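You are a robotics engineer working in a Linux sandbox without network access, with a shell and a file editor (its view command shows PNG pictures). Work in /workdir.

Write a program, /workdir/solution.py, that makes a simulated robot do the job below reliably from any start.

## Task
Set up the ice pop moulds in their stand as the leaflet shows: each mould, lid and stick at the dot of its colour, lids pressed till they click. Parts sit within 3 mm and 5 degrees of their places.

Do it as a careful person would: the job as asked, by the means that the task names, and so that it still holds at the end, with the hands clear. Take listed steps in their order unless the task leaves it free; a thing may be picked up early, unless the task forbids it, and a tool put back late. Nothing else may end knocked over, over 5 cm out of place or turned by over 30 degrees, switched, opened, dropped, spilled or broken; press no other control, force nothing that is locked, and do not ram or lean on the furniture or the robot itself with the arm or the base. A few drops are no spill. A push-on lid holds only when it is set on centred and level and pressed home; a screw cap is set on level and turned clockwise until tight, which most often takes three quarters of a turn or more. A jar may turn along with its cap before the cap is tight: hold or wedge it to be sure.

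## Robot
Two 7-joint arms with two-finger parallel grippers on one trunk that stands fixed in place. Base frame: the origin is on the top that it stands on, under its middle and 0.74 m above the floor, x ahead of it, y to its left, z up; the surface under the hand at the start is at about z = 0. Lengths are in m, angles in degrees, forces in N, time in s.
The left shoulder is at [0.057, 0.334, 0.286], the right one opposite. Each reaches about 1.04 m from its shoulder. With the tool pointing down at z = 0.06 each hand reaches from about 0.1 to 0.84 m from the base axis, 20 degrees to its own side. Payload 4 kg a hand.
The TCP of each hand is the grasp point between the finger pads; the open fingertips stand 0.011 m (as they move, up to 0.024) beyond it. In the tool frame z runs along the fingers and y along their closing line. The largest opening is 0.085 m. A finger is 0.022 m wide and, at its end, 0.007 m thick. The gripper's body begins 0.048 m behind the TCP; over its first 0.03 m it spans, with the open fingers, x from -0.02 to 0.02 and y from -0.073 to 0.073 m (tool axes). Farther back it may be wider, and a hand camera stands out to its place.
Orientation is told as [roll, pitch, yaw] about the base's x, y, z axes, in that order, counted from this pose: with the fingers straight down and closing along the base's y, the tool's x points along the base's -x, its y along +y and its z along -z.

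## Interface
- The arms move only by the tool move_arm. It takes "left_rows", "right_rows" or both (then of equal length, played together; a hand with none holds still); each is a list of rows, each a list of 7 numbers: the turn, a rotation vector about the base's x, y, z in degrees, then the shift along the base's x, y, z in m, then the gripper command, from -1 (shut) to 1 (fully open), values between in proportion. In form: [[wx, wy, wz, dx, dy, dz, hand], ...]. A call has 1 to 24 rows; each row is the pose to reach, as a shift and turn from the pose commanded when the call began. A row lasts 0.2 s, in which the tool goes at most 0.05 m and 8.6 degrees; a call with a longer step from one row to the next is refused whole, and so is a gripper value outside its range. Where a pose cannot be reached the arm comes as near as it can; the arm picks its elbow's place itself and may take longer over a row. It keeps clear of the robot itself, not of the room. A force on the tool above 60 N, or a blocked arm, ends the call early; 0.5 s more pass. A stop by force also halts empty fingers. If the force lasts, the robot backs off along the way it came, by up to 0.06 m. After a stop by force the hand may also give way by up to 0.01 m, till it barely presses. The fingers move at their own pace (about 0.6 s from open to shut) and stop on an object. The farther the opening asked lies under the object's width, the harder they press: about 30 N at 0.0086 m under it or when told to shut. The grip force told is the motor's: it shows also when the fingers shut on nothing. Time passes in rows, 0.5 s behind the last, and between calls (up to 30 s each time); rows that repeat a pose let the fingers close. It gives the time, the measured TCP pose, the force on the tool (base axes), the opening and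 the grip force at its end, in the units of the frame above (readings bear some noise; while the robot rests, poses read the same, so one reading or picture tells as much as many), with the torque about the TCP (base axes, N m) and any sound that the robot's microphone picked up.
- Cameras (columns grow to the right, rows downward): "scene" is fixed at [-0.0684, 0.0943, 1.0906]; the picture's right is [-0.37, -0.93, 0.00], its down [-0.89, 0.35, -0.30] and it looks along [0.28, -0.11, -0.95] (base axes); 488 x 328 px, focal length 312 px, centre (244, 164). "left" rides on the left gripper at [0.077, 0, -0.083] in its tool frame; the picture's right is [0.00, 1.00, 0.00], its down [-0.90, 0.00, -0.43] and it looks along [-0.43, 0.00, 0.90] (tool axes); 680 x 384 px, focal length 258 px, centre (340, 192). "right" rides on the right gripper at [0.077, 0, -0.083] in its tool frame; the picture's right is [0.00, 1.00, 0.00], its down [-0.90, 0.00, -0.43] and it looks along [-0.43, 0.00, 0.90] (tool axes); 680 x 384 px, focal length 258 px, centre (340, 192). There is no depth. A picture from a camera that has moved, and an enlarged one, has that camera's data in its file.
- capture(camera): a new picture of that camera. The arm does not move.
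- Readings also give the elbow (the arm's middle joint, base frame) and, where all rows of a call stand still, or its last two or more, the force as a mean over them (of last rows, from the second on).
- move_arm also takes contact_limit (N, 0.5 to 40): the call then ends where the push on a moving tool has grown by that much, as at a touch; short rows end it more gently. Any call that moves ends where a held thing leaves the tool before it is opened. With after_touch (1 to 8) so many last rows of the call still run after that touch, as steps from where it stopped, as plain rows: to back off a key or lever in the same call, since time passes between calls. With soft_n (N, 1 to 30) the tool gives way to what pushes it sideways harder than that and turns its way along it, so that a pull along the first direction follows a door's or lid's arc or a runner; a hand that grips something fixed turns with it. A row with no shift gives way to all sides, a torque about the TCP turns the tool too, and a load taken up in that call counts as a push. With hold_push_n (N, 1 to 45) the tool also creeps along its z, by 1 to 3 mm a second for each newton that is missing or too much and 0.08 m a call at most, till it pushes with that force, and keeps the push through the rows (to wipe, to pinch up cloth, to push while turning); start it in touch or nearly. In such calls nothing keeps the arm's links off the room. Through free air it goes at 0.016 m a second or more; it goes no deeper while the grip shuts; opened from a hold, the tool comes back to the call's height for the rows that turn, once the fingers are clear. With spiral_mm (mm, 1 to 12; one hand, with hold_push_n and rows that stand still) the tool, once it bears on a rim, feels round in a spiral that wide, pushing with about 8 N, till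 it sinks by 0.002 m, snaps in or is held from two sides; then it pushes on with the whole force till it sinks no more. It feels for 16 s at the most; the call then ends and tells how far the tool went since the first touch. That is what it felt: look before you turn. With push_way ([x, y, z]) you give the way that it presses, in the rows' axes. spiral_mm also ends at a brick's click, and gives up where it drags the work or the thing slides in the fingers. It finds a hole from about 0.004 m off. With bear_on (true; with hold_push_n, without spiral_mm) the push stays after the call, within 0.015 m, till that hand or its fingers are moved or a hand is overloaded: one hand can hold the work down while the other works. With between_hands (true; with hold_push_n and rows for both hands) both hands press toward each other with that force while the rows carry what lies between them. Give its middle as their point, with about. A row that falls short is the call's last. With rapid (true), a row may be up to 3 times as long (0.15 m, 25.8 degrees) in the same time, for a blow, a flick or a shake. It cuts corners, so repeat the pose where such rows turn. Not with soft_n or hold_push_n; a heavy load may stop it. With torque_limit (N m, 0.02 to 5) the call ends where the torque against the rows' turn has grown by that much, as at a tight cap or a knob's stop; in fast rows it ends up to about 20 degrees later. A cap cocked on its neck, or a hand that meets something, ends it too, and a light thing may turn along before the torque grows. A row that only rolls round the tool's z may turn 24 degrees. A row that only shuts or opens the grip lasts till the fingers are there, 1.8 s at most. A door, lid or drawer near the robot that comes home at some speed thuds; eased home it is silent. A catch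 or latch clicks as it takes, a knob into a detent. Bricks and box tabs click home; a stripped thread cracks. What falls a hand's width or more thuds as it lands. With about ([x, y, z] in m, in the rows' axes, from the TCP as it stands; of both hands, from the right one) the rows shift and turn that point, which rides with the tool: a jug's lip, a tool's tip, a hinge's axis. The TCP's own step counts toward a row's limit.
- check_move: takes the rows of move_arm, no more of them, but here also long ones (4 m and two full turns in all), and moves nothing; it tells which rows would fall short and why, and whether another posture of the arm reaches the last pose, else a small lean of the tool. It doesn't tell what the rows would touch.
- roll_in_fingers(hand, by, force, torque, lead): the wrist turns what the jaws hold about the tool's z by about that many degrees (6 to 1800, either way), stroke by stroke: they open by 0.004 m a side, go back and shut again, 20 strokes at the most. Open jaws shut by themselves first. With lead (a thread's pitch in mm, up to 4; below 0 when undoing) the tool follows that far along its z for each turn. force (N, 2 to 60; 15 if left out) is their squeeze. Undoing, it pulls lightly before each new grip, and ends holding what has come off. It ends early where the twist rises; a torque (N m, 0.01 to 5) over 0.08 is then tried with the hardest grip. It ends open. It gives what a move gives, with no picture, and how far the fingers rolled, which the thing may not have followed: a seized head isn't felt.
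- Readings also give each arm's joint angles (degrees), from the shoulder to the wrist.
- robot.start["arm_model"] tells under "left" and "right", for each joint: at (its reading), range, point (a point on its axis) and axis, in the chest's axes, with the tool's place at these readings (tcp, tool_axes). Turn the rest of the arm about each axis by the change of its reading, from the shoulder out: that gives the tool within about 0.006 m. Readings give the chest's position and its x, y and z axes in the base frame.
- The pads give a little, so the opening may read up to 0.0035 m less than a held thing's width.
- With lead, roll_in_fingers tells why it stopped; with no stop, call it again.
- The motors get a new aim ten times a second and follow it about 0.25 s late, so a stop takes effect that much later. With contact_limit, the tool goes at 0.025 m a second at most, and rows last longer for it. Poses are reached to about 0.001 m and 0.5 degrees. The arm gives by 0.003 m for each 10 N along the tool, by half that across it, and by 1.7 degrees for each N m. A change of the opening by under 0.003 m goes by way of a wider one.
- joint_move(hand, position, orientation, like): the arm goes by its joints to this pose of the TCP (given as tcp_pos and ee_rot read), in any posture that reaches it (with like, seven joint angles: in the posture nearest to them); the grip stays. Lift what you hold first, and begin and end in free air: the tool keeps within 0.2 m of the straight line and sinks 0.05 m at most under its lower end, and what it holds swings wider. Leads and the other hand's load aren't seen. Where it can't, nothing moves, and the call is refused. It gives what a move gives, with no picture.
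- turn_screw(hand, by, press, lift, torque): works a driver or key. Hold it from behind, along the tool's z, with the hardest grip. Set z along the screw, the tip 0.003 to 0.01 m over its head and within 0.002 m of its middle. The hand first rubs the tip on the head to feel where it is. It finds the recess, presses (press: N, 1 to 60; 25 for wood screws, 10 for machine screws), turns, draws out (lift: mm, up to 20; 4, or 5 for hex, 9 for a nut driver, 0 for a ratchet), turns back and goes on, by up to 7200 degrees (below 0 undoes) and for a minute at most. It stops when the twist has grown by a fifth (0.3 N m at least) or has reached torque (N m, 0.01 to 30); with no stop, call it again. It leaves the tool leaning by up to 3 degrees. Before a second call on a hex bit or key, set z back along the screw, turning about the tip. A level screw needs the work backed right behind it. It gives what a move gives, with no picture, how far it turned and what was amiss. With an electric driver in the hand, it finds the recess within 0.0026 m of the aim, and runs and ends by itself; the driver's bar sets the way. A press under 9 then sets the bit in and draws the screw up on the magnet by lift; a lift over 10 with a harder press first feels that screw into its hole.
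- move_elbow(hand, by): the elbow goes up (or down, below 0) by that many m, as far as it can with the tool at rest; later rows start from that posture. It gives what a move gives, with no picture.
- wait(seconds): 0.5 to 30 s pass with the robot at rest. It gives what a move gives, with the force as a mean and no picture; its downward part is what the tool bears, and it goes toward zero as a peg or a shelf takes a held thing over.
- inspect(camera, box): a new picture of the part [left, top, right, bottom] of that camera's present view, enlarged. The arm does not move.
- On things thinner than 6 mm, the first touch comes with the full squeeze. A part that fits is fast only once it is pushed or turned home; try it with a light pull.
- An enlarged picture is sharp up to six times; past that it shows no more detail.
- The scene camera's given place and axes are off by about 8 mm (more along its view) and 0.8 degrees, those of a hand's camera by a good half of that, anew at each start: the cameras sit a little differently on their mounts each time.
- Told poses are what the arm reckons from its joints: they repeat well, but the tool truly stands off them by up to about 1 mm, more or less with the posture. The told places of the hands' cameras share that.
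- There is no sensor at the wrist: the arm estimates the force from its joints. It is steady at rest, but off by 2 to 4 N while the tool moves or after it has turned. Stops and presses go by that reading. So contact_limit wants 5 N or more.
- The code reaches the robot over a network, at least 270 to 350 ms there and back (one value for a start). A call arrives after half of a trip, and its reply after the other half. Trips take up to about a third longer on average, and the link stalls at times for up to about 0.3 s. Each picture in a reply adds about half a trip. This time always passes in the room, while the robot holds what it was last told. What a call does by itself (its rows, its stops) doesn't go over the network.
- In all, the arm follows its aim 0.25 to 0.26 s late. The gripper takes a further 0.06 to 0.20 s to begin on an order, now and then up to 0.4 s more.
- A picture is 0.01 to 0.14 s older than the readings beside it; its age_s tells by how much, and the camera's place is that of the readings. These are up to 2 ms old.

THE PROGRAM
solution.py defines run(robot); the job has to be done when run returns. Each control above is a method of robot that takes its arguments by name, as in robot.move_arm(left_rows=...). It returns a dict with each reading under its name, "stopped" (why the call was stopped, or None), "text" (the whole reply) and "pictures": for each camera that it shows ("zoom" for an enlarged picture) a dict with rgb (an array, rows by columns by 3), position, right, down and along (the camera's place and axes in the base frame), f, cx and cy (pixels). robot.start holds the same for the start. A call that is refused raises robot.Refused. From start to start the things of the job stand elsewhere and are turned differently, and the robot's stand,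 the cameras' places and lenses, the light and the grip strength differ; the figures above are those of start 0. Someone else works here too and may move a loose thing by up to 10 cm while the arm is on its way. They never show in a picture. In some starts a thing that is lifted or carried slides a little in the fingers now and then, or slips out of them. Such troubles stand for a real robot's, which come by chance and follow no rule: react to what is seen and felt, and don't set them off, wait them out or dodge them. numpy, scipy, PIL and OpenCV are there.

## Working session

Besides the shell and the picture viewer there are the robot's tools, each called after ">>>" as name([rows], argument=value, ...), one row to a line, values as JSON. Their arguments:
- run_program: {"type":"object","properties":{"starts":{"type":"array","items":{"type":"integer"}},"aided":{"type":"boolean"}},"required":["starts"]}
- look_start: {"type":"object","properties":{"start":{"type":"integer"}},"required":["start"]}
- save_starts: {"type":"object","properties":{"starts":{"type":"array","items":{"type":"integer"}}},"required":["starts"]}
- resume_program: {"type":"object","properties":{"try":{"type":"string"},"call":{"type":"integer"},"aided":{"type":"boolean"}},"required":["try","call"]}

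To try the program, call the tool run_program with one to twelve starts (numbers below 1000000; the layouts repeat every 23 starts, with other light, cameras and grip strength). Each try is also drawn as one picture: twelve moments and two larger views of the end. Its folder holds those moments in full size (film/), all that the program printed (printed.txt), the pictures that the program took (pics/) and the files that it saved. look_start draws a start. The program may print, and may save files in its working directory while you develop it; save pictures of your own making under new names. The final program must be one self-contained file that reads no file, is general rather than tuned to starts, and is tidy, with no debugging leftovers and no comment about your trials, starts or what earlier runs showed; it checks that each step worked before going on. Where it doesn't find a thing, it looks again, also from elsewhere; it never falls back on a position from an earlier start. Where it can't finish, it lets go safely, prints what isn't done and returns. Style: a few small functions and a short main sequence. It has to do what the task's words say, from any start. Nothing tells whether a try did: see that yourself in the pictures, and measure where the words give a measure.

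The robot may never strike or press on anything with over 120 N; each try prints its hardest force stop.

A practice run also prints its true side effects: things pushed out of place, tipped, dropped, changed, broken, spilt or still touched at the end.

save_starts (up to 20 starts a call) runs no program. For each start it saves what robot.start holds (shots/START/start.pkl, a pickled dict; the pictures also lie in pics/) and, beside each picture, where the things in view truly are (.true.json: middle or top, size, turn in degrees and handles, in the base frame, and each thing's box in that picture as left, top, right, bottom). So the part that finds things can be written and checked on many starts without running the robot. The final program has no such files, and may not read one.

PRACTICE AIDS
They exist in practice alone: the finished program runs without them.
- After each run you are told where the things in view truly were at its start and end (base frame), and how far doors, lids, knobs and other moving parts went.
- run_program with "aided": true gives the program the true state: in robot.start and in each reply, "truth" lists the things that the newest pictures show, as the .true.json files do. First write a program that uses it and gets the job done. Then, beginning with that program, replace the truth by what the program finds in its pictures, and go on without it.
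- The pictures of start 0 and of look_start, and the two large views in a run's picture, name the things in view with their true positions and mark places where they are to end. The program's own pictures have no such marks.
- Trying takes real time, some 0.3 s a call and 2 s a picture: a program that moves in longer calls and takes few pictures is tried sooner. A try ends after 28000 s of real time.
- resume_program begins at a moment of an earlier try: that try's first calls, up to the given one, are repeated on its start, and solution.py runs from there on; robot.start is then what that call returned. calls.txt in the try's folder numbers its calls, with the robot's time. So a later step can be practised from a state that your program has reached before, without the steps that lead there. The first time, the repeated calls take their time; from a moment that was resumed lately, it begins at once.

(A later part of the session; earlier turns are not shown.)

```bash
cd /workdir; cat src/g_plan.py; cat dev/logw.py dev/move.py
```

```text
# ---------------------------------------------------------------- room for an arm

LINK_RADIUS = 0.056
PARKED = np.array([-15.0, -20, 0, 60, 0, 90, 0])
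STEEPEST = 57

Way = collections.namedtuple("Way", "postures room merit")


def link_points(side, joints, start=0.4):
    """Points along the middle of the arm, from a share of the upper arm to the back of the hand."""
    tool, (top, elbow, wrist) = forward(side, joints)
    corners = np.array([top + start * (elbow - top), elbow, wrist, apply(tool, np.array([0, 0, -0.2]))])
    return np.vstack([corners, along(corners[:-1], corners[1:], 0.04)[0]])


def strain(joints):
    """A cost for joints near their ends, for a nearly straight wrist or elbow, and for reaching round the mast."""
    room = np.r_[(JOINT_LIMITS - np.abs(joints)) / [30, 20, 30, 8, 30, 10, 45], (joints[[3, 5]] - [20, 10]) / 20]
    cost = 1.5 * (np.maximum(0, 1 - room) ** 2).sum() + 0.3 * (joints[6] / 90) ** 2
    return np.inf if room.min() < 0 else cost + np.interp(joints[0], [60, 80, 105, 165], [0, 1, 1, 25])


class Space:
    """The room that a hand has among `bodies` and the other arm; beyond the table's `outline` there may be walls."""

    def __init__(self, hand, bodies, other_joints, outline):
        self.hand, self.side, self.outline = hand, hand.side, outline
        other = forward(-hand.side, other_joints)[0]
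        self.bodies = [*bodies, (HAND_BACK, other), (fingers(60), other),
                       *((BALL, shift(*point)) for point in link_points(-hand.side, other_joints, 0.15))]
        self.middles = np.array([apply(pose, shape.middle) for shape, pose in self.bodies])
        self.radii = np.array([shape.radius for shape, _ in self.bodies])

    def clearances(self, points, cap):
        """The distances, up to `cap`, from the points to the table and to the bodies that are near."""
        gaps = [points[:, 2].min()]
        apart = np.linalg.norm(self.middles - np.clip(self.middles, points.min(0), points.max(0)), axis=1)
        for shape, pose in itertools.compress(self.bodies, apart < self.radii + cap):
            local = (points - pose[:3, 3]) @ pose[:3, :3]
            local = local[(np.abs(local - shape.middle) < shape.half + cap).all(1)]
            gaps.append(shape.distance(local).min(initial=cap) if len(local) else cap)
        return np.minimum(gaps, cap)

    def leeway(self, points, cap):
        """The least distance, up to `cap`, from the points to the bodies."""
        return min(self.clearances(points, cap)[1:], default=cap)

    def crowding(self, points, least, ample):
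        """A cost that rises as the points come nearer than `ample` to anything, without end at `least`."""
        gaps = self.clearances(points, ample)
        return np.inf if gaps.min() < least else (((ample - gaps) / (ample - least)) ** 2).sum()

    def outmost(self, joints):
        """How far the arm stands out beyond the table, not counting the elbow as it folds back."""
        tool, (_, elbow, wrist) = forward(self.side, joints)
        elbow[0] = max(elbow[0], 0.06)
        return max(overhang(self.outline, apply(tool, HAND_BACK.points)).max(),
                   overhang(self.outline, np.array([elbow, wrist])).max() + LINK_RADIUS)

    def posture_cost(self, joints):
        if joints is None or strain(joints) == np.inf:
            return np.inf
        links = self.crowding(link_points(self.side, joints), LINK_RADIUS + 0.005, LINK_RADIUS + 0.04)
        return strain(joints) + links + (max(0, self.outmost(joints) + 0.02) / 0.05) ** 2

    def easiest(self, tools):
        """The cost and the swivel of the elbow's best place for some tool poses."""
        best = np.inf, 0
        for swivel in (0, 25, -25, 50, -50):
            cost = abs(swivel) / 30
            for tool in tools:
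                if cost < best[0]:
                    cost += self.posture_cost(backward(self.side, tool, swivel)) / len(tools)
            best = min(best, (cost, swivel))
        return best

    def reach_cost(self, tool, rise, way=UP):
        """The cost of the arm's coming down to a tool pose from `rise` above it."""
        if tilt_of(tool @ DOWN) > STEEPEST:
            return np.inf
        tools = tool, raised(tool, rise, way)
        cost = sum(self.crowding(apply(pose, HAND_BACK.skin), 6 * MM, 30 * MM) for pose in tools) / 2
        return cost + self.easiest(tools)[0] if cost < np.inf else cost

    def finger_cost(self, tool, opening, way=UP):
        points = apply(tool, fingers(round(opening / MM)).skin)
        return self.crowding(np.vstack([points, points + 0.03 * way]), 0.6 * MM, 10 * MM)

    def free_rise(self, tool, height):
        """How far the hand can go straight up from a tool pose, till all of it and its load are at `height`."""
        wanted = max(0.0, height - apply(tool, self.hand.skin())[:, 2].min())
        own = apply(tool, np.vstack([self.hand.body()[0].skin, HAND_BACK.skin]))
        least, reached = min(self.clearances(own, 0.006)) - 0.002, 0.0
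        for rise in np.linspace(0, wanted, 2 + int(wanted / 0.02))[1:]:
            if self.easiest([raised(tool, rise)])[0] == np.inf or min(self.clearances(own + rise * UP, 0.006)) < least:
                break
            reached = rise
        return reached

    def least_room(self, postures, enough):
        """The closest that the arm comes to anything on its way through the postures; it stops under `enough`."""
        room, points = 0.02, self.hand.skin()
        bounds = max(0.01, self.outmost(postures[0]), self.outmost(postures[-1])) + 0.02
        steps = np.vstack([joint_steps(start, end) for start, end in zip(postures, postures[1:])])
        for joints in steps[:-1]:
            skin = apply(forward(self.side, joints)[0], points)
            room = min(room, skin[:, 2].min() - 0.02, bounds - self.outmost(joints), *self.clearances(skin, 0.02),
                       *self.clearances(link_points(self.side, joints), LINK_RADIUS + 0.02) - LINK_RADIUS + 0.005)
            if room < enough:
                break
        return room

    def route(self, goal):
        """Postures that lead from the present one to one straight above a tool pose, clear of everything."""
        start, random = self.hand.joints, np.random.default_rng(0)
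        back = [start, *self.hand.trail[::-1]]

        def better(way, postures):
            detour = np.abs(np.diff(postures, axis=0)).sum() - np.abs(postures[-1] - start).sum()
            price = 0.03 * MM * detour + MM * (len(postures) - 3)
            room = self.least_room(postures, way.merit + price)
            return max(way, Way(postures, room, room - price), key=lambda each: each.merit)

        way = Way(None, -1.0, -1.0)
        for height in (CRUISE, 0.17, 0.23, 0.31):
            if way.room < 0.012:
                first, last = (raised(tool, self.free_rise(tool, height)) for tool in (self.hand.pose, goal))
                up = backward(self.side, first, self.easiest([first])[1]) if height > CRUISE else None
                end = backward(self.side, last, self.easiest([goal, last])[1])
                if end is not None:
                    for lead in [[start] if up is None else [start, up]] + [back] * (height > 0.2):
                        way = better(way, [*lead, (lead[-1] + end) / 2, end])
        for _ in range(300 if way.postures else 0):
            middle = way.postures[-2] + random.normal(size=7) * [8, 8, 0, 8, 8, 10, 15]
            if way.room < 0.01 and strain(middle) < 3 and tilt_of(forward(self.side, middle)[0] @ DOWN) < 65:
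                way = better(way, [*way.postures[:-2], middle, way.postures[-1]])
        if way.room < 0.003:
            raise Trouble(f"there is no clear way for the {self.hand.name} hand")
        return way.postures


# ---------------------------------------------------------------- choosing grasps

CRUISE, HOVER, RELEASE = 0.125, 0.05, 0.006
LEANS = (0, 12, -12, 24, -24, 35, -35, 45, -45)
PAD_POINTS = np.array([[x, 0, -z] for x in np.linspace(-0.011, 0.011, 23) for z in np.linspace(0, 0.02, 21)])
HALF_TURN = turn("z", 180)

Grasp = collections.namedtuple("Grasp", "tool width cost")
Plan = collections.namedtuple("Plan", "space grasp opening way goal cost")


class Kind:
    """How a kind of part is gripped and fitted (mm, degrees).

    Standing, it is gripped from `floor` up; `widths` maps the turn of the closing line to the width across it,
    the preferred one first. Fallen, it is gripped at the height `waist`, where it has the `girths`. Each of the
    `tilts` is an axis, an angle at which it can be let go over the table, and the angle it comes to rest at.
    It goes `depth` into its support when lined up within `play`. Its turn as seen from afar may be off by `doubt`.
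    """

    def __init__(self, shape, floor, widths, waist, girths, tilts, depth, play, doubt):
        self.shape, self.waist, self.girths, self.tilts = shape, waist * MM, girths, tilts
        self.floor, self.depth, self.play, self.doubt = floor * MM, depth * MM, play * MM, doubt
        self.grasps = []
        for (rank, spin), flip, lean in itertools.product(enumerate(widths), (0, 180), LEANS):
            width, tool = widths[spin] * MM, turn("z", spin + flip) @ DOWN @ turn("y", lean)
            pad = apply(tool, PAD_POINTS + tip_reach(width) * UP)
            rise = self.floor - pad[:, 2].min()
            x, y, _ = pad[pad[:, 2] + rise < 2 * shape.half[2]].mean(0)
            self.grasps.append(Grasp(shift(-x, -y, rise) @ tool, width, 0.4 * rank + abs(lean) / 20))

    def waist_grasps(self, pose, space):
        """Grasps for a fallen part, each lifted just enough for the fingers to clear what the part lies on."""
        for spin, flip, lean in itertools.product(self.girths, (0, 180), range(-180, 180, 10)):
            width = self.girths[spin] * MM
            tool = shift(z=self.waist) @ turn("z", spin + flip) @ DOWN @ turn("y", lean)
            tool = tool @ shift(z=7 * MM - tip_reach(width))
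            slant, closing = tilt_of(pose @ tool @ DOWN), tool[:3, 1]
            up = unit(pose[2, :3] - closing * (pose[2, :3] @ closing))
            for lifted in (raised(tool, lift * MM, up) for lift in range(12 if slant < STEEPEST else 0)):
                pad = apply(lifted, PAD_POINTS + [0, width / 2 - 0.5 * MM, tip_reach(width) - MM])
                area = (self.shape.distance(pad) < 0).sum()
                if area > 15 and space.finger_cost(pose @ lifted, width + RELEASE, -(pose @ tool)[:3, 2]) < np.inf:
                    yield Grasp(lifted, width, slant / 40 + 60 / area)
                    break


def plans_for(spaces, pose, grasp, way, openings):
    """A grasp of a part that is at `pose` as a plan for each hand that can get there; they have no goal yet."""
    tool = pose @ grasp.tool
    cost, opening = min((spaces[0].finger_cost(tool, opening, way) + 0.3 * rank, opening)
                        for rank, opening in enumerate(openings))
    plans = [Plan(space, grasp, opening, way, None, grasp.cost + cost + space.reach_cost(tool, HOVER + 0.02, way))
             for space in spaces if cost < np.inf]
    return [plan for plan in plans if plan.cost < np.inf]


def picks(spaces, part, pose):
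    """The ways for either hand to take a part that is at `pose`, cheapest first."""
    if part.shape.lowest(pose) < 4 * MM:
        pose = raised(pose, -part.shape.lowest(pose))
    plans, tilt = [], tilt_of(pose)
    for grasp in part.kind.grasps * int(tilt < 30) + list(part.kind.waist_grasps(pose, spaces[0]) if tilt > 10 else []):
        way = -(pose @ grasp.tool)[:3, 2] if tilt > 10 else UP
        plans += plans_for(spaces, pose, grasp, way, [grasp.width + 0.014, grasp.width + RELEASE])
    return sorted(plans, key=lambda plan: plan.cost)


def presses(spaces, part):
    """The ways for either hand to set its shut fingers on top of a part, cheapest first."""
    skin, tips, plans = apply(part.pose, part.shape.skin), pads(0.0).points, []
    for share, yaw, lean in itertools.product((0.3, 0.7), range(0, 360, 30), (0, 20, -20, 40, -40)):
        spot = apply(part.pose, 2 * share * part.shape.middle)
        spot[2] = skin[np.linalg.norm(skin[:, :2] - spot[:2], axis=1) < 0.012, 2].max()
        tool = upright_tool(0, 0, 0, yaw) @ turn("y", lean)
        points = apply(tool, tips)
        tool = shift(*spot - points[points[:, 2] < points[:, 2].min() + 0.1 * MM].mean(0)) @ tool
        plans += plans_for(spaces, part.pose, Grasp(inv(part.pose) @ tool, 0.0, 4 + abs(lean) / 40), -tool[:3, 2], [0.0])
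    return sorted(plans, key=lambda plan: plan.cost)


def cheapest(plans, goals, rise):
    """The best way to carry on one of the plans, so that the part comes down to one of the goals from `rise`."""
    best = Plan(*[None] * 5, np.inf)
    for plan, goal in itertools.product(plans, goals):
        cost, tool = plan.cost, goal @ plan.grasp.tool
        if cost < best.cost:
            cost += plan.space.reach_cost(tool, rise)
        if cost < best.cost:
            cost += plan.space.finger_cost(tool, plan.grasp.width + RELEASE)
        if cost < best.cost:
            best = plan._replace(goal=goal, cost=cost)
    return best


def relays(plans, part, space):
    """Plans to let a part go over a free patch of the table, each with the pose that it comes to rest in."""
    random, lying = np.random.default_rng(0), shift(*-part.pose[:3, 3]) @ part.pose
    attitudes = [(turn(axis, sign * tilt), turn(axis, sign * rest))
                 for axis, tilt, rest in part.kind.tilts for sign in (1, -1)[:1 + (tilt > 0)]] + [(lying, lying)]
    for _ in range(150):
        place = shift(random.uniform(0.15, 0.75), random.uniform(-0.5, 0.5)) @ turn("z", random.uniform(0, 360))
        for attitude in attitudes:
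            poses = [place @ a @ shift(*-part.shape.middle) for a in attitude]
            release, rest = (raised(pose, MM - part.shape.lowest(pose)) for pose in poses)
            points = apply(release, part.shape.skin)
            if overhang(space.outline, points).max() < -0.1 and space.leeway(points, 0.035) > 0.03:
                yield cheapest(plans, [release], HOVER), rest


def drags(plans, part, space):
    """Plans to draw a part out along the table, each with the pose that it ends in."""
    skin = apply(part.pose, part.shape.skin)
    for heading, length in itertools.product(range(0, 360, 30), (0.04, 0.09)):
        step = length * turn("z", heading)[:3, 0]
        path = np.vstack([skin + share * step for share in np.linspace(0.2, 1, 5)])
        if skin[:, 2].min() < 0.012 and overhang(space.outline, path).max() < -0.05 and space.leeway(path, MM) > -MM:
            halfway, end = (shift(*share * step) @ part.pose for share in (0.5, 1))
            clear = [plan for plan in plans[:40] if space.finger_cost(halfway @ plan.grasp.tool, 0.0) < np.inf]
            yield cheapest(clear, [end], HOVER), end


def hindrance(part, grasp):
    """A cost for fitting a part with fingers that reach down to its support, or with a camera that it blinds."""
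    if pads(grasp.width).lowest(grasp.tool) < min(part.kind.floor, part.kind.depth) - 0.5 * MM:
        return np.inf
    sight = unit((grasp.tool @ MOUNT)[:3, 3] - 2 * part.shape.middle)
    return 8 * max(0.0, 1 - np.arccos(sight[2]) / (22 * DEG))


def seating(plans, part, seat):
    """The best of the plans, carried on to the part's seat."""
    plans = [plan._replace(cost=plan.cost + hindrance(part, plan.grasp)) for plan in plans]
    return cheapest(plans, [seat, seat @ HALF_TURN], part.kind.depth + 0.035)


def prospect(spaces, part, pose, seat):
    """About what it costs to bring a part from `pose` to its seat, at once or by way of turning it on the table."""
    plans = picks(spaces, part, pose)
    turned = [12 + plan.cost + max(0, tilt_of(plan.grasp.tool @ DOWN) - 35) / 8 for plan in plans]
    return min([seating(plans, part, seat).cost, *turned])


def distrusted(plans, failed):
    """The plans, made dearer for a hand that has failed, the more so in a like grasp."""
    def surcharge(plan):
        alike = [gap(plan.grasp.tool, old.grasp.tool)[1] < 30 for old in failed if old.space.hand is plan.space.hand]
        return 0.5 * len(alike) + 1.5 * sum(alike)

    return [plan._replace(cost=plan.cost + surcharge(plan)) for plan in plans]


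def choose(spaces, part, seat, failed):
    """The plan for a part: straight to its seat or, where that is hard, first to a better place on the table.

    Also tells which of the two it is.
    """
    plans = [plan._replace(cost=plan.cost + 0.3 * (plan.space.hand.pose[2, 3] > 0.5))
             for plan in distrusted(picks(spaces, part, part.pose), failed)]
    best = direct = seating(distrusted(plans, failed), part, seat)
    for bar, moves in ((7, lambda: relays(plans, part, spaces[0])),
                       (15 if failed else 30, lambda: drags(distrusted(presses(spaces, part), failed), part, spaces[0]))):
        ranked = sorted(moves() if best.cost > bar else [], key=lambda entry: entry[0].cost + tilt_of(entry[1]) / 15)
        for move, rest in ranked[:16]:
            if move.cost + 4 < best.cost:
                move = move._replace(cost=move.cost + 2 + prospect(spaces, part, rest, seat))
                best = min(best, move, key=lambda plan: plan.cost)
    if best.cost == np.inf:
        raise Trouble("no hand can get at it")
    return best, best is direct


# ==== development logging
import pickle, time, traceback
LOG = []; NOTES = []; CLOCK = [0.0]
def show(T): return f"{(T[:3,3]*1000).round(1).tolist()} r{Rotation.from_matrix(T[:3,:3]).as_euler('xyz',degrees=True).round(1).tolist()}"
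def dbg(*a): NOTES.append(f"[{len(LOG)} t{CLOCK[0]:.0f}] " + ' '.join(str(x) for x in a))
def strip(r):
    if not isinstance(r, dict): return r
    r = dict(r)
    if r.get('pictures'): r['pictures'] = {k: {**p, 'rgb': int(np.asarray(p['rgb']).sum())} for k, p in r['pictures'].items()}
    return r
class Spy:
    def __init__(s, robot): s.robot = robot; s.start = robot.start; s.Refused = robot.Refused
    def __getattr__(s, name):
        def call(**kw):
            try: r = getattr(s.robot, name)(**kw)
            except s.Refused as e:
                LOG.append((name, kw, ('refused', str(e)))); dbg('REFUSED', name, e); raise
            LOG.append((name, kw, strip(r))); CLOCK[0] = r.get('t', CLOCK[0])
            if name in ('move_arm', 'joint_move', 'wait'):
                odd = [l for l in r['text'].split('\n') if not l.startswith(('t:', 'left_', 'right_', 'chest', 'left joints allow', 'right joints allow', 'stops so far', 'hardest press')) and l.strip() and l != r['stopped']]
                h = kw.get('hand') or ('left' if 'left_rows' in kw else 'right')
                if r['stopped'] or odd or 'contact_limit' in kw: dbg('   ', h, kw.get('contact_limit'), r['stopped'], odd, r[h + '_tcp_pos'], 'F', r[h + '_force'], 'w', r[h + '_opening'])
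            return r
        return call
def trace(name, fmt, owner=None):
    f = getattr(owner, name) if owner else globals()[name]
    def g(*a, **k):
        r = f(*a, **k)
        try:
            m = fmt(r, *a, **k)
            if m: dbg(name, m)
        except Exception as e: dbg(name, 'fmt', repr(e))
        return r
    setattr(owner, name, g) if owner else globals().__setitem__(name, g)
NAMES = {id(v): k for k, v in list(globals().items()) if isinstance(v, Shape)}
FITS = []; QUIET = []
def _fit(r, shape, pose, views, spread, search=None, screens=(), frame=None):
    if len(views) < 4 and len(LOG) > 25 and not QUIET:
        FITS.append((len(LOG), NAMES[id(shape)], r[0], r[1], views[-1].camera))
        return f"{NAMES[id(shape)]} v{len(views)} {r[1]:.2f} d{show(inv(pose) @ r[0])}"
class _N(dict):
    def __contains__(s, k): return True
    def __missing__(s, k): return 'other'
NAMES = _N(NAMES)
trace('fit', _fit)
trace('fit_pads', lambda r, *a: f"{show(r[0])} {r[1]:.2f}")
trace('calibrate', lambda r, *a: show(r))
trace('locate', lambda r, s, t, *a, **k: f"{t.name} {None if r is None else show(r)}", Scene)
trace('examine', lambda r, s, t, g: f"{t.name} guess {show(g)} -> {None if r is None else show(r)}", Scene)
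trace('review', lambda r, s, v: f"v{len(v)} missing {[t.name for t in s.missing()]}", Scene)
trace('stray_paint', lambda r, t, *a: f"{t.name} {np.round(r,3).tolist()}")
trace('choose', lambda r, s, p, *a: f"==== {p.name} {r[0].space.hand.name} w{r[0].grasp.width*1000:.0f} o{r[0].opening*1000:.0f} lean{tilt_of(r[0].grasp.tool@DOWN):.0f} cost{r[0].cost:.1f} at {show(p.pose)} {'' if r[1] else 'RELAY '+show(r[0].goal)}")
trace('measure_load', lambda r, h, *a: f"{show(h.held)} q{h.joints.round().tolist()}")
_any = any_pose
def any_pose(thing, guess, views, screens, namesakes):
    QUIET.append(1); r = _any(thing, guess, views, screens, namesakes); QUIET.pop()
    if r is not None:
        p, share = fit(thing.shape, r, views, [.01] * 6, None, screens); dbg('any_pose', len(views), f'{share:.2f} paint {thing.paint_seen(r, views, screens)[0]:.2f} tilt {tilt_of(r):.0f} low {thing.shape.lowest(r)*1000:.1f}')
    return r
_print = print
def print(*a): dbg('PRINT', *a); _print(*a)
_run = run
def run(robot):
    t0 = time.time(); c0 = time.process_time()
    try: _run(Spy(robot))
    except Exception: dbg(traceback.format_exc()); _print(traceback.format_exc()[-600:])
    finally:
        if 'REPLAY' not in globals():
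            pickle.dump(dict(start=strip(robot.start), log=LOG, fits=FITS, states=STATES), open('log.pkl', 'wb')); open('notes.txt', 'w').write('\n'.join(NOTES) + '\n')
        _print(f"t {CLOCK[0]:.0f} real {time.time()-t0:.0f} cpu {time.process_time()-c0:.0f} calls {len(LOG)}")
TRUTH = {}
_call = Spy.__getattr__
def _getattr(s, name):
    call = _call(s, name)
    def c(**kw):
        r = call(**kw)
        if name in ('capture', 'inspect'):
            for t in r.get('truth') or []: TRUTH[t['name']] = t
        LOG[-1][2].pop('truth', None)
        return r
    return c
Spy.__getattr__ = _getattr
def _tr(name):
    t = TRUTH.get({'plate': 'slotted plate'}.get(name, name))
    return None if t is None else f"{(np.array(t['centre'])*1000).round().tolist()} tilt {t.get('tilt')} yaw {t.get('yaw')}"
trace('examine', lambda r, s, t, g: f"   TRUE {_tr(t.name)} got {None if r is None else (apply(r, t.shape.middle)*1000).round().tolist()}", Scene)
STATES = {}
def snapshot(sc):
    return dict(things={t.name: (None if t.pose is None else t.pose.tolist(), getattr(t, 'seated', None), t.home.tolist() if hasattr(t, 'home') else None) for t in sc.things},
                hands=[(h.correction.tolist(), np.array(h.balance, float).tolist(), h.grip) for h in sc.hands], outline=sc.outline.tolist(), slots=[int(s) for s in sc.slots])
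_spaces = Scene.spaces
def _sp(self, *w):
    if self.slots is not None and not any(h.load for h in self.hands): STATES[len(LOG)] = snapshot(self)
    return _spaces(self, *w)
Scene.spaces = _sp


# ==== development: things that seem to have been moved (the belief is shifted)
_choose = choose
MOVE = dict(rnd=None, done=set())
def choose(spaces, part, seat, failed):
    sc = SCENES[-1]
    if MOVE['rnd'] is None: MOVE['rnd'] = np.random.default_rng(int(abs(sc.stand.pose[1, 3]) * 1e6))
    rnd = MOVE['rnd']
    if part.name not in MOVE['done'] and rnd.uniform() < (0.5 if part is sc.plate else 0.22):
        what = sc.stand if rnd.uniform() < 0.5 else sc.block if part.shape is STICK else part
        group = [what] + (sc.seated() if what is sc.stand else [p for p in sc.parts if p.shape is STICK and not p.seated and p.pose is not None] if what is sc.block else [])
        space = sc.spaces(*group)[0]
        for _ in range(200):
            a, r = rnd.uniform(0, 6.28), rnd.uniform(0.012, 0.09)
            T = shift(r * np.cos(a), r * np.sin(a)) @ what.pose @ turn('z', rnd.normal() * 8) @ inv(what.pose)
            if all(space.leeway(apply(T @ t.pose, t.shape.skin), .02) > .012 for t in group):
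                for t in group: t.pose = T @ t.pose
                dbg('MOVE', what.name, round(r * 1000), show(what.pose)); break
        spaces, seat = sc.spaces(part), sc.stand.pose @ part.home
    MOVE['done'].add(part.name)
    return _choose(spaces, part, seat, failed)
SCENES = []
_si = Scene.__init__
def _si2(sc, robot): SCENES.append(sc); _si(sc, robot)
Scene.__init__ = _si2
```

```bash
cd /workdir; for s in 24 36 27; do echo "=== $s"; wc -l runs/021_start$s/notes.txt; grep -nE "MOVE|PRINT|choose|locate|review|stop|force" runs/021_start$s/notes.txt | cut -c1-200 | head -50; done
```

```text
=== 24
1552 runs/021_start24/notes.txt
12:[34 t97] locate leaflet [475.4, 20.0, 0.0] r[0.0, 0.0, -86.2]
13:[34 t97] locate plate [396.0, -27.6, 0.0] r[0.0, 0.0, 84.4]
14:[34 t97] locate stand [275.1, -9.9, 0.0] r[0.0, 0.0, -93.3]
17:[34 t97] locate block [442.8, -327.5, 0.0] r[0.0, 0.0, 75.7]
18:[34 t97] locate red mould [406.9, 214.4, 0.0] r[0.0, 0.0, -129.0]
19:[34 t97] locate orange mould [96.1, 132.3, 0.0] r[0.0, 0.0, -149.6]
20:[34 t97] locate yellow mould [275.5, 414.9, 0.0] r[0.0, 0.0, 78.9]
21:[34 t97] locate green mould [146.1, 198.8, 0.0] r[0.0, 0.0, 93.8]
22:[34 t97] locate blue mould [282.9, 293.1, 0.0] r[0.0, 0.0, -124.5]
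23:[34 t97] locate purple mould [165.3, 343.7, 0.0] r[0.0, 0.0, 71.1]
24:[34 t97] locate red lid [153.2, -283.6, 0.0] r[0.0, 0.0, 67.1]
25:[34 t97] locate orange lid [286.2, -420.0, 0.0] r[0.0, 0.0, -37.5]
26:[34 t97] locate yellow lid [76.6, -162.8, 0.0] r[0.0, 0.0, -66.8]
27:[34 t97] locate green lid [226.0, -258.7, 0.0] r[0.0, 0.0, 64.6]
28:[34 t97] locate blue lid [311.2, -309.7, 0.0] r[0.0, 0.0, 51.3]
29:[34 t97] locate purple lid [331.4, -242.5, 0.0] r[0.0, 0.0, 64.8]
30:[34 t97] locate red stick [428.8, -382.4, 5.0] r[0.0, 0.0, 75.7]
31:[34 t97] locate orange stick [447.3, -310.8, 5.0] r[0.0, 0.0, 75.8]
32:[34 t97] locate yellow stick [420.0, -415.1, 5.0] r[0.0, 0.0, 75.1]
33:[34 t97] locate green stick [465.4, -238.6, 5.0] r[0.0, 0.0, 75.7]
34:[34 t97] locate blue stick [438.1, -346.4, 5.0] r[0.0, 0.0, 75.2]
35:[34 t97] locate purple stick [456.6, -275.7, 5.0] r[0.0, 0.0, 75.5]
36:[34 t97] MOVE plate 22 [376.5, -38.2, 0.0] r[0.0, 0.0, 90.7]
37:[34 t97] choose ==== plate right w58 o72 lean0 cost0.9 at [376.5, -38.2, 0.0] r[0.0, 0.0, 90.7] 
42:[39 t120] PRINT plate: it is not where it was
43:[54 t157] review v4 missing ['plate']
44:[54 t157] locate plate [396.5, -27.7, 0.0] r[0.0, 0.0, -95.7]
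49:[67 t177] choose ==== plate right w58 o72 lean0 cost1.9 at [396.2, -28.0, -0.3] r[0.1, 0.1, -95.7] 
59:[93 t215]     right 8.0 stopped in row 2 (right hand): the force on the tool changed by as much as was asked; the commanded pose now lies on the row's line, as far along as the tool got [] [0.2783,
62:[96 t218] choose ==== red mould left w50 o64 lean0 cost1.1 at [406.9, 214.4, 0.0] r[0.0, 0.0, -129.0] 
74:[115 t256]     left 8.0 stopped in row 3 (left hand): the force on the tool changed by as much as was asked; the commanded pose now lies on the row's line, as far along as the tool got [] [0.2852, 
76:[118 t259] choose ==== orange mould right w50 o64 lean0 cost2.5 at [96.1, 132.3, 0.0] r[0.0, 0.0, -149.6] 
93:[137 t298]     right 8.0 stopped in row 4 (right hand): the force on the tool changed by as much as was asked; the commanded pose now lies on the row's line, as far along as the tool got [] [0.2817
95:[140 t300] choose ==== yellow mould left w50 o64 lean12 cost1.6 at [275.5, 414.9, 0.0] r[0.0, 0.0, 78.9] 
118:[159 t338]     left 8.0 stopped in row 4 (left hand): the force on the tool changed by as much as was asked; the commanded pose now lies on the row's line, as far along as the tool got [] [0.279, 
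120:[162 t340] MOVE stand 22 [295.8, -1.5, -0.2] r[0.4, 0.2, -90.7]
121:[162 t340] choose ==== green mould left w50 o64 lean24 cost2.6 at [146.1, 198.8, 0.0] r[0.0, 0.0, 93.8] 
127:[177 t366] PRINT green mould: the stand is not where it was
130:[183 t381]     left 8.0 stopped in row 3 (left hand): the force on the tool changed by as much as was asked; the commanded pose now lies on the row's line, as far along as the tool got [] [0.1469,
131:[197 t417] review v4 missing []
132:[197 t417] choose ==== green mould right w50 o64 lean12 cost2.7 at [146.1, 199.8, -0.0] r[0.2, -0.5, 94.4] 
138:[214 t448] PRINT green mould: the stand is not where it was
142:[234 t494] review v4 missing []
143:[234 t494] choose ==== green mould right w29 o43 lean0 cost4.9 at [146.3, 198.0, -0.4] r[-0.1, -0.0, 94.3] 
155:[249 t522] PRINT green mould: the stand is not where it was
168:[269 t573] review v4 missing []
169:[269 t573] choose ==== green mould left w29 o43 lean24 cost5.4 at [146.3, 198.7, -0.2] r[-0.2, -0.0, 94.5] 
175:[286 t604] PRINT green mould: the stand is not where it was
178:[292 t616]     left 8.0 stopped in row 3 (left hand): the force on the tool changed by as much as was asked; the commanded pose now lies on the row's line, as far along as the tool got [] [0.1529,
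179:[306 t653] review v4 missing []
=== 36
3201 runs/021_start36/notes.txt
12:[34 t98] locate leaflet [471.8, 210.8, 0.0] r[0.0, 0.0, -95.7]
13:[34 t98] locate plate [388.2, 86.3, 0.0] r[0.0, 0.0, 84.0]
14:[34 t98] locate stand [237.5, 62.6, 0.0] r[0.0, 0.0, -91.4]
17:[34 t98] locate block [430.6, -266.1, 0.0] r[0.0, 0.0, 85.4]
18:[34 t98] locate red mould [353.1, 305.6, 0.0] r[0.0, 0.0, -129.7]
19:[34 t98] locate orange mould [204.1, 278.0, 0.0] r[0.0, 0.0, -108.2]
20:[34 t98] locate yellow mould [291.5, 504.6, 0.0] r[0.0, 0.0, -9.4]
21:[34 t98] locate green mould [171.2, 398.0, 0.0] r[0.0, 0.0, -97.9]
22:[34 t98] locate blue mould [381.1, 413.3, 0.0] r[0.0, 0.0, 67.7]
23:[34 t98] locate purple mould [228.8, 463.5, 0.0] r[0.0, 0.0, 83.2]
24:[34 t98] locate red lid [238.3, -219.7, 0.0] r[0.0, 0.0, 91.0]
25:[34 t98] locate orange lid [266.2, -287.5, 0.0] r[0.0, 0.0, 123.3]
26:[34 t98] locate yellow lid [97.5, -169.8, 0.0] r[0.0, 0.0, 11.1]
27:[34 t98] locate green lid [340.7, -228.4, 0.0] r[0.0, 0.0, 86.1]
28:[34 t98] locate blue lid [176.5, -282.5, 0.0] r[0.0, 0.0, 71.8]
29:[34 t98] locate purple lid [237.7, -162.0, 0.0] r[0.0, 0.0, -100.2]
30:[34 t98] locate red stick [426.0, -323.2, 5.0] r[0.0, 0.0, 86.0]
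31:[34 t98] locate orange stick [431.6, -251.0, 5.0] r[0.0, 0.0, 85.2]
32:[34 t98] locate yellow stick [423.1, -356.7, 5.0] r[0.0, 0.0, 85.0]
33:[34 t98] locate green stick [437.8, -175.1, 5.0] r[0.0, 0.0, 85.4]
34:[34 t98] locate blue stick [428.8, -286.3, 5.0] r[0.0, 0.0, 85.4]
35:[34 t98] locate purple stick [434.7, -212.7, 5.0] r[0.0, 0.0, 85.7]
36:[34 t98] MOVE plate 25 [370.9, 104.0, 0.0] r[0.0, 0.0, 84.8]
37:[34 t98] choose ==== plate left w58 o72 lean0 cost1.0 at [370.9, 104.0, 0.0] r[0.0, 0.0, 84.8] 
42:[41 t129] PRINT plate: it is not where it was
43:[56 t166] review v4 missing ['plate']
44:[56 t166] locate plate [388.6, 85.5, 0.0] r[0.0, 0.0, 83.9]
49:[69 t188] choose ==== plate right w58 o72 lean0 cost1.7 at [388.5, 86.6, -0.9] r[-0.1, 0.2, 84.0] 
59:[97 t235]     right 8.0 stopped in row 2 (right hand): the force on the tool changed by as much as was asked; the commanded pose now lies on the row's line, as far along as the tool got [] [0.2405,
61:[100 t238] choose ==== red mould left w50 o64 lean12 cost1.4 at [353.1, 305.6, 0.0] r[0.0, 0.0, -129.7] 
86:[121 t278]     left 8.0 stopped in row 3 (left hand): the force on the tool changed by as much as was asked; the commanded pose now lies on the row's line, as far along as the tool got [] [0.2428, 
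88:[124 t281] choose ==== orange mould right w50 o64 lean0 cost2.9 at [204.1, 278.0, 0.0] r[0.0, 0.0, -108.2] 
104:[145 t323]     right 8.0 stopped in row 3 (right hand): the force on the tool changed by as much as was asked; the commanded pose now lies on the row's line, as far along as the tool got [] [0.242
106:[148 t325] choose ==== yellow mould left w50 o64 lean0 cost1.0 at [291.5, 504.6, 0.0] r[0.0, 0.0, -9.4] 
129:[174 t369]     left 8.0 stopped in row 4 (left hand): the force on the tool changed by as much as was asked; the commanded pose now lies on the row's line, as far along as the tool got [] [0.2421,
131:[177 t372] choose ==== green mould left w50 o64 lean35 cost3.3 at [171.2, 398.0, 0.0] r[0.0, 0.0, -97.9] 
167:[196 t410]     left 8.0 stopped in row 4 (left hand): the force on the tool changed by as much as was asked; the commanded pose now lies on the row's line, as far along as the tool got [] [0.2409,
169:[199 t413] choose ==== blue mould left w50 o64 lean0 cost0.8 at [381.1, 413.3, 0.0] r[0.0, 0.0, 67.7] 
173:[209 t434]     left None stopped (left hand): the held thing left the tool; the commanded pose is now the measured one ['heard: thud'] [0.3871, 0.1881, 0.221] F [0.1, 2.0, 0.3] w 0.0
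174:[209 t434] PRINT blue mould: it is not between the fingers
175:[223 t473] review v4 missing ['blue mould']
176:[223 t473] locate blue mould [392.3, 203.9, 0.0] r[0.0, 0.0, -5.9]
181:[236 t496] choose ==== blue mould right w50 o64 lean0 cost1.6 at [392.1, 204.3, 0.1] r[-0.1, -0.2, -5.4] 
204:[255 t540]     right 8.0 stopped in row 3 (right hand): the force on the tool changed by as much as was asked; the commanded pose now lies on the row's line, as far along as the tool got [] [0.239
206:[258 t543] choose ==== purple mould left w50 o64 lean12 cost2.1 at [228.8, 463.5, 0.0] r[0.0, 0.0, 83.2] 
238:[277 t583]     left 8.0 stopped in row 4 (left hand): the force on the tool changed by as much as was asked; the commanded pose now lies on the row's line, as far along as the tool got [] [0.238, 
256:[283 t593]     left 8.0 stopped in row 4 (left hand): the force on the tool changed by as much as was asked; the commanded pose now lies on the row's line, as far along as the tool got [] [0.2382,
258:[286 t596] MOVE stand 81 [156.1, 74.3, -0.4] r[-0.2, -0.2, -100.1]
259:[286 t596] choose ==== red lid left w14 o28 lean24 cost1.6 at [238.3, -219.7, 0.0] r[0.0, 0.0, 91.0] 
260:[288 t602]     left None stopped (left hand): the force on the tool passed its limit at 60 N (the readings are from after the stop); the commanded pose is now the measured one [] [0.2581, -0.0966,
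=== 27
882 runs/021_start27/notes.txt
12:[34 t98] locate leaflet [517.0, -62.9, 0.0] r[0.0, 0.0, -75.6]
13:[34 t98] locate plate [390.7, -80.0, 0.0] r[0.0, 0.0, 90.0]
14:[34 t98] locate stand [229.3, -66.4, 0.0] r[0.0, 0.0, -91.9]
17:[34 t98] locate block [464.3, -404.7, 0.0] r[0.0, 0.0, -98.5]
18:[34 t98] locate red mould [383.6, 118.8, 0.0] r[0.0, 0.0, 60.8]
19:[34 t98] locate orange mould [110.7, 55.9, 0.0] r[0.0, 0.0, 159.6]
20:[34 t98] locate yellow mould [360.6, 271.4, 0.0] r[0.0, 0.0, -41.4]
21:[34 t98] locate green mould [80.0, 199.4, 0.0] r[0.0, 0.0, 47.1]
22:[34 t98] locate blue mould [259.5, 156.1, 0.0] r[0.0, 0.0, -45.1]
23:[34 t98] locate purple mould [243.2, 319.9, 0.0] r[0.0, 0.0, -60.8]
24:[34 t98] locate red lid [280.6, -302.0, 0.0] r[0.0, 0.0, 153.4]
25:[34 t98] locate orange lid [385.1, -520.5, 0.0] r[0.0, 0.0, 3.5]
26:[34 t98] locate yellow lid [49.2, -196.0, 0.0] r[0.0, 0.0, 68.0]
27:[34 t98] locate green lid [192.5, -399.3, 0.0] r[0.0, 0.0, 81.5]
28:[34 t98] locate blue lid [307.0, -390.6, 0.0] r[0.0, 0.0, 88.3]
29:[34 t98] locate purple lid [375.4, -289.7, 0.0] r[0.0, 0.0, -68.1]
30:[34 t98] locate red stick [455.7, -461.7, 5.0] r[0.0, 0.0, -98.0]
31:[34 t98] locate orange stick [466.8, -388.2, 5.0] r[0.0, 0.0, -98.3]
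32:[34 t98] locate yellow stick [450.3, -494.7, 5.0] r[0.0, 0.0, -98.9]
33:[34 t98] locate green stick [478.4, -314.7, 5.0] r[0.0, 0.0, -98.3]
34:[34 t98] locate blue stick [461.6, -425.1, 5.0] r[0.0, 0.0, -98.9]
35:[34 t98] locate purple stick [473.0, -351.9, 5.0] r[0.0, 0.0, -98.9]
36:[34 t98] MOVE plate 58 [333.2, -88.4, 0.0] r[0.0, 0.0, 83.2]
37:[34 t98] choose ==== plate right w58 o72 lean0 cost0.7 at [333.2, -88.4, 0.0] r[0.0, 0.0, 83.2] 
42:[39 t122] PRINT plate: it is not where it was
43:[54 t158] review v4 missing ['plate']
44:[54 t158] locate plate [390.0, -79.8, 0.0] r[0.0, 0.0, 90.0]
49:[67 t179] choose ==== plate left w58 o72 lean0 cost1.9 at [390.2, -80.0, -0.4] r[0.1, -0.0, 90.0] 
53:[85 t212]     left None stopped (left hand): the held thing left the tool; the commanded pose is now the measured one [] [0.232, -0.0737, 0.1465] F [-2.8, -0.9, 2.0] w 0.0
54:[85 t212] PRINT plate: it is not between the fingers
55:[99 t248] review v4 missing ['plate']
56:[99 t248] locate plate [311.6, -78.2, 0.0] r[0.0, 0.0, -93.1]
61:[114 t277] choose ==== plate right w58 o72 lean24 cost4.8 at [310.6, -78.0, -0.2] r[0.4, -0.1, 86.9] 
73:[141 t323]     right 8.0 stopped in row 2 (right hand): the force on the tool changed by as much as was asked; the commanded pose now lies on the row's line, as far along as the tool got [] [0.2321
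75:[144 t326] choose ==== red mould left w50 o64 lean0 cost1.2 at [383.6, 118.8, 0.0] r[0.0, 0.0, 60.8] 
98:[163 t363]     left 8.0 stopped in row 3 (left hand): the force on the tool changed by as much as was asked; the commanded pose now lies on the row's line, as far along as the tool got [] [0.236, 0
100:[166 t366] MOVE stand 69 [186.6, -119.8, -0.3] r[0.0, -0.1, -90.5]
101:[166 t366] choose ==== orange mould left w50 o64 lean0 cost2.3 at [110.7, 55.9, 0.0] r[0.0, 0.0, 159.6] 
113:[181 t393] PRINT orange mould: the stand is not where it was
125:[187 t406]     left 8.0 stopped in row 3 (left hand): the force on the tool changed by as much as was asked; the commanded pose now lies on the row's line, as far along as the tool got [] [0.1109,
126:[201 t446] locate stand [230.5, -66.5, 0.0] r[0.0, 0.0, -91.8]
127:[201 t446] review v4 missing []
128:[201 t446] choose ==== orange mould right w50 o64 lean0 cost2.1 at [111.4, 56.0, 0.6] r[0.1, -0.3, 159.5] 
151:[220 t486]     right 8.0 stopped in row 3 (right hand): the force on the tool changed by as much as was asked; the commanded pose now lies on the row's line, as far along as the tool got [] [0.234
153:[223 t488] MOVE stand 54 [174.9, -71.2, -0.1] r[0.3, 0.2, -94.0]
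154:[223 t488] choose ==== yellow mould right w50 o64 lean0 cost1.4 at [360.6, 271.4, 0.0] r[0.0, 0.0, -41.4] 
160:[239 t516] PRINT yellow mould: the stand is not where it was
164:[260 t567] locate stand [229.5, -66.4, 0.0] r[0.0, 0.0, -91.7]
165:[260 t567] review v4 missing []
166:[260 t567] choose ==== yellow mould left w50 o64 lean0 cost1.2 at [360.9, 270.5, 0.1] r[-0.0, -0.1, -41.2] 
```

```bash
cd /workdir; for s in 24 36 27 23 32 38; do echo "=== $s"; grep -nE "MOVE|passed its limit|locate (stand|block)|blocked" runs/021_start$s/notes.txt | cut -c1-260 | head -40; cat runs/021_start$s/printed.txt | sort | uniq -c | sort -rn | head -20; done
```

```text
=== 24
14:[34 t97] locate stand [275.1, -9.9, 0.0] r[0.0, 0.0, -93.3]
17:[34 t97] locate block [442.8, -327.5, 0.0] r[0.0, 0.0, 75.7]
36:[34 t97] MOVE plate 22 [376.5, -38.2, 0.0] r[0.0, 0.0, 90.7]
120:[162 t340] MOVE stand 22 [295.8, -1.5, -0.2] r[0.4, 0.2, -90.7]
1016:[2523 t5828] MOVE orange lid 47 [289.0, -372.9, 0.0] r[0.0, 0.0, -36.0]
     20 blue mould: the stand is not where it was
     18 green mould: the stand is not where it was
     16 purple mould: the stand is not where it was
     14 yellow lid: the stand is not where it was
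     12 orange lid: the stand is not where it was
      5 red lid: the stand is not where it was
      3 red lid: no hand can get at it
      2 orange lid: it is not where it was
      1 yellow lid: there is no clear way for the right hand
      1 t 9675 real 12603 cpu 924 calls 4176
      1 plate: it is not where it was
      1 orange lid: there is no clear way for the left hand
      1 Not in place: green mould, blue mould, purple mould, red lid, orange lid, yellow lid, green lid, blue lid, purple lid, red stick, orange stick, yellow stick, green stick, blue stick, purple stick
=== 36
14:[34 t98] locate stand [237.5, 62.6, 0.0] r[0.0, 0.0, -91.4]
17:[34 t98] locate block [430.6, -266.1, 0.0] r[0.0, 0.0, 85.4]
36:[34 t98] MOVE plate 25 [370.9, 104.0, 0.0] r[0.0, 0.0, 84.8]
258:[286 t596] MOVE stand 81 [156.1, 74.3, -0.4] r[-0.2, -0.2, -100.1]
260:[288 t602]     left None stopped (left hand): the force on the tool passed its limit at 60 N (the readings are from after the stop); the commanded pose is now the measured one [] [0.2581, -0.0966, 0.1038] F [0.4, 0.1, -0.5] w 0.0328
262:[302 t638] locate stand [251.3, 62.9, 0.0] r[0.0, 0.0, -97.3]
631:[958 t2124] MOVE stand 47 [272.3, 99.4, 5.3] r[-8.2, 1.3, -95.9]
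651:[995 t2203] locate stand [238.0, 63.6, 0.0] r[0.0, 0.0, -91.8]
2593:[5157 t11902]     left None stopped in row 3 (left hand): the force on the tool passed its limit at 60 N (the readings are from after the stop); the commanded pose is now the measured one [] [0.6836, 0.1136, 0.2171] F [-2.0, -0.3, 0.0] w 0.0852
     19 purple lid: the stand is not where it was
     14 blue stick: it doesn't go in
     11 red lid: the stand is not where it was
      7 orange stick: the stand is not where it was
      6 green stick: it doesn't go in
      5 orange stick: it doesn't go in
      3 orange stick: it is not between the fingers
      3 green stick: its place doesn't show clearly
      2 yellow stick: the stand is not where it was
      2 yellow stick: it doesn't go in
      2 red lid: its place doesn't show clearly
      2 red lid: it is not between the fingers
      2 green stick: the stand is not where it was
      1 yellow stick: it is not to be seen
      1 yellow stick: it is not between the fingers
      1 t 15473 real 21390 cpu 1840 calls 6685
      1 red lid: the left hand was held up
      1 red lid: it slipped out of the fingers
      1 plate: it is not where it was
      1 orange stick: its place doesn't show clearly
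=== 27
14:[34 t98] locate stand [229.3, -66.4, 0.0] r[0.0, 0.0, -91.9]
17:[34 t98] locate block [464.3, -404.7, 0.0] r[0.0, 0.0, -98.5]
36:[34 t98] MOVE plate 58 [333.2, -88.4, 0.0] r[0.0, 0.0, 83.2]
100:[166 t366] MOVE stand 69 [186.6, -119.8, -0.3] r[0.0, -0.1, -90.5]
126:[201 t446] locate stand [230.5, -66.5, 0.0] r[0.0, 0.0, -91.8]
153:[223 t488] MOVE stand 54 [174.9, -71.2, -0.1] r[0.3, 0.2, -94.0]
164:[260 t567] locate stand [229.5, -66.4, 0.0] r[0.0, 0.0, -91.7]
262:[348 t725] MOVE stand 25 [217.3, -88.0, -0.8] r[-0.3, 0.2, -87.4]
374:[723 t1638] MOVE stand 62 [208.2, -26.8, -0.8] r[-0.4, 0.2, -94.3]
431:[915 t2088] locate stand [228.8, -66.4, 0.0] r[0.0, 0.0, -91.8]
645:[1204 t2643]     left None stopped (left hand): the force on the tool passed its limit at 109 N (the readings are from after the stop); the commanded pose is now the measured one [] [0.7053, 0.1623, 0.148] F [6.1, 1.2, -9.5] w 0.0851
677:[1359 t2961] MOVE block 20 [476.3, -421.1, 0.0] r[0.0, 0.0, -98.6]
684:[1379 t3013] locate block [464.4, -405.3, 0.0] r[0.0, 0.0, 81.4]
707:[1466 t3208]     left None stopped in row 4 (left hand): the arm was blocked (hand on something outside); the commanded pose is now the measured one [] [0.6516, 0.0686, 0.2653] F [2.3, 7.8, 3.7] w 0.0832
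708:[1469 t3212]     left None stopped in row 3 (left hand): the force on the tool passed its limit at 75 N (the readings are from after the stop); the commanded pose is now the measured one [] [0.7048, 0.1998, 0.2727] F [2.4, 0.6, -2.0] w 0.0851
764:[1568 t3404] MOVE block 85 [532.0, -457.0, 0.0] r[0.0, 0.0, 89.9]
785:[1652 t3579] locate block [464.1, -405.2, 0.0] r[0.0, 0.0, -98.5]
      9 red lid: the stand is not where it was
      5 orange lid: the stand is not where it was
      2 red stick: it is not to be seen
      1 yellow mould: the stand is not where it was
      1 t 4114 real 4742 cpu 378 calls 1899
      1 red stick: it is not between the fingers
      1 plate: it is not where it was
      1 plate: it is not between the fingers
      1 orange stick: it is not where it was
      1 orange mould: the stand is not where it was
      1 orange lid: it is not where it was
      1 green stick: it is not where it was
      1 Not in place: red stick
=== 23
14:[34 t100] locate stand [277.5, -102.0, 0.0] r[0.0, 0.0, -92.8]
17:[34 t100] locate block [458.3, -455.1, 0.0] r[0.0, 0.0, 94.4]
36:[34 t100] MOVE stand 87 [216.5, -40.6, 0.0] r[0.0, 0.0, -113.5]
47:[81 t203] locate stand [277.6, -102.0, 0.0] r[0.0, 0.0, -92.8]
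111:[158 t342] MOVE stand 56 [307.4, -55.4, 0.1] r[0.4, 0.1, -86.4]
122:[193 t428] locate stand [277.8, -102.1, 0.0] r[0.0, 0.0, -92.7]
202:[303 t635] MOVE stand 31 [307.5, -97.7, -0.3] r[0.0, 0.0, -105.8]
213:[341 t717] locate stand [277.6, -102.1, 0.0] r[0.0, 0.0, -92.8]
      1 yellow stick: it is not between the fingers
      1 yellow mould: the stand is not where it was
      1 t 1244 real 1303 cpu 71 calls 626
      1 plate: the stand is not where it was
      1 orange lid: the stand is not where it was
      1 All parts are in place.
=== 32
14:[34 t98] locate stand [261.5, -80.4, 0.0] r[0.0, 0.0, -90.1]
17:[34 t98] locate block [438.8, -392.8, 0.0] r[0.0, 0.0, -83.8]
36:[34 t98] MOVE stand 58 [208.3, -58.6, 0.0] r[0.0, 0.0, -96.0]
47:[82 t199] locate stand [261.4, -81.5, 0.0] r[0.0, 0.0, -90.0]
68:[117 t255] MOVE stand 17 [244.9, -79.4, -0.4] r[-0.1, 0.0, -80.8]
79:[152 t324] locate stand [263.3, -80.6, 0.0] r[0.0, 0.0, -89.9]
99:[174 t366] MOVE stand 47 [218.3, -61.9, 0.2] r[0.4, 0.0, -84.4]
110:[209 t436] locate stand [261.8, -81.8, 0.0] r[0.0, 0.0, -89.8]
275:[425 t872] MOVE stand 15 [245.8, -78.3, 0.3] r[0.2, -0.0, -94.2]
421:[631 t1236] MOVE stand 59 [318.6, -77.5, -1.1] r[0.1, -0.3, -90.5]
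433:[664 t1309] locate stand [261.4, -81.0, 0.0] r[0.0, 0.0, -89.8]
458:[685 t1357] MOVE stand 74 [210.3, -135.9, -0.7] r[0.4, -0.1, -95.6]
472:[719 t1431] locate stand [261.3, -81.0, 0.0] r[0.0, 0.0, -89.8]
      1 yellow stick: the stand is not where it was
      1 t 1578 real 1729 cpu 121 calls 797
      1 red mould: the stand is not where it was
      1 red lid: the stand is not where it was
      1 plate: the stand is not where it was
      1 orange stick: the stand is not where it was
      1 orange mould: the stand is not where it was
      1 blue mould: it is not between the fingers
      1 All parts are in place.
=== 38
24:[37 t111] locate stand [424.1, -204.6, 0.0] r[0.0, 0.0, -161.0]
27:[37 t111] locate block [730.7, 63.8, 0.0] r[0.0, 0.0, 145.7]
491:[452 t899] MOVE block 63 [687.7, 110.2, 0.0] r[0.0, 0.0, 144.6]
498:[470 t946] locate block [731.6, 63.8, 0.0] r[0.0, 0.0, 145.8]
      1 t 998 real 1056 cpu 70 calls 494
      1 purple stick: it is not where it was
      1 All parts are in place.
```

```bash
cd /workdir; sed -n 49,62p runs/021_start24/notes.txt | cut -c1-330; ls runs/021_start24; ls runs/021_start24/film
```

```text
[67 t177] choose ==== plate right w58 o72 lean0 cost1.9 at [396.2, -28.0, -0.3] r[0.1, 0.1, -95.7] 
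[72 t187] fit PLATE v1 0.96 d[0.0, 0.0, -0.2] r[-0.0, -0.0, 0.0]
[73 t191]     right 8.0 None [] [0.396, -0.0284, 0.021] F [-0.2, 0.9, 0.5] w 0.0721
[74 t191] fit PLATE v1 0.99 d[-0.1, -0.0, -0.0] r[-0.0, 0.0, 0.0]
[86 t206] fit other v2 0.76 d[0.6, -0.1, -0.3] r[-0.0, -0.0, 0.0]
[90 t210] fit PLATE v1 0.97 d[0.3, 0.1, 0.2] r[-0.1, -0.1, -0.0]
[90 t210] measure_load [-0.5, 0.1, 21.3] r[179.9, -0.0, -180.0] q[54.0, 23.0, -1.0, 112.0, 1.0, 45.0, 30.0]
[91 t212]     right 8.0 None [] [0.2786, -0.0102, 0.1121] F [0.8, 1.0, -1.0] w 0.058
[92 t212] fit PLATE v1 0.97 d[0.0, 0.1, -0.0] r[-0.1, 0.0, -0.0]
[92 t212] measure_load [-0.5, 0.1, 21.3] r[179.9, -0.0, -180.0] q[54.0, 26.0, -1.0, 114.0, 1.0, 40.0, 30.0]
[93 t215]     right 8.0 stopped in row 2 (right hand): the force on the tool changed by as much as was asked; the commanded pose now lies on the row's line, as far along as the tool got [] [0.2783, -0.0106, 0.0952] F [-0.1, -0.5, 1.2] w 0.058
[96 t218] fit PLATE v1 0.86 d[-0.2, -0.3, 0.2] r[0.1, 0.1, 0.0]
[96 t218] fit PLATE v1 0.86 d[-0.2, -0.3, 0.2] r[0.1, 0.1, 0.0]
[96 t218] choose ==== red mould left w50 o64 lean0 cost1.1 at [406.9, 214.4, 0.0] r[0.0, 0.0, -129.0] 
calls.txt
film
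film.png
log.pkl
notes.txt
pics
printed.txt
solution.py
00_0s.png
01_120s.png
02_475s.png
03_918s.png
04_1400s.png
05_2639s.png
06_3251s.png
07_4428s.png
08_5445s.png
09_6692s.png
10_9134s.png
11_9675s.png
```

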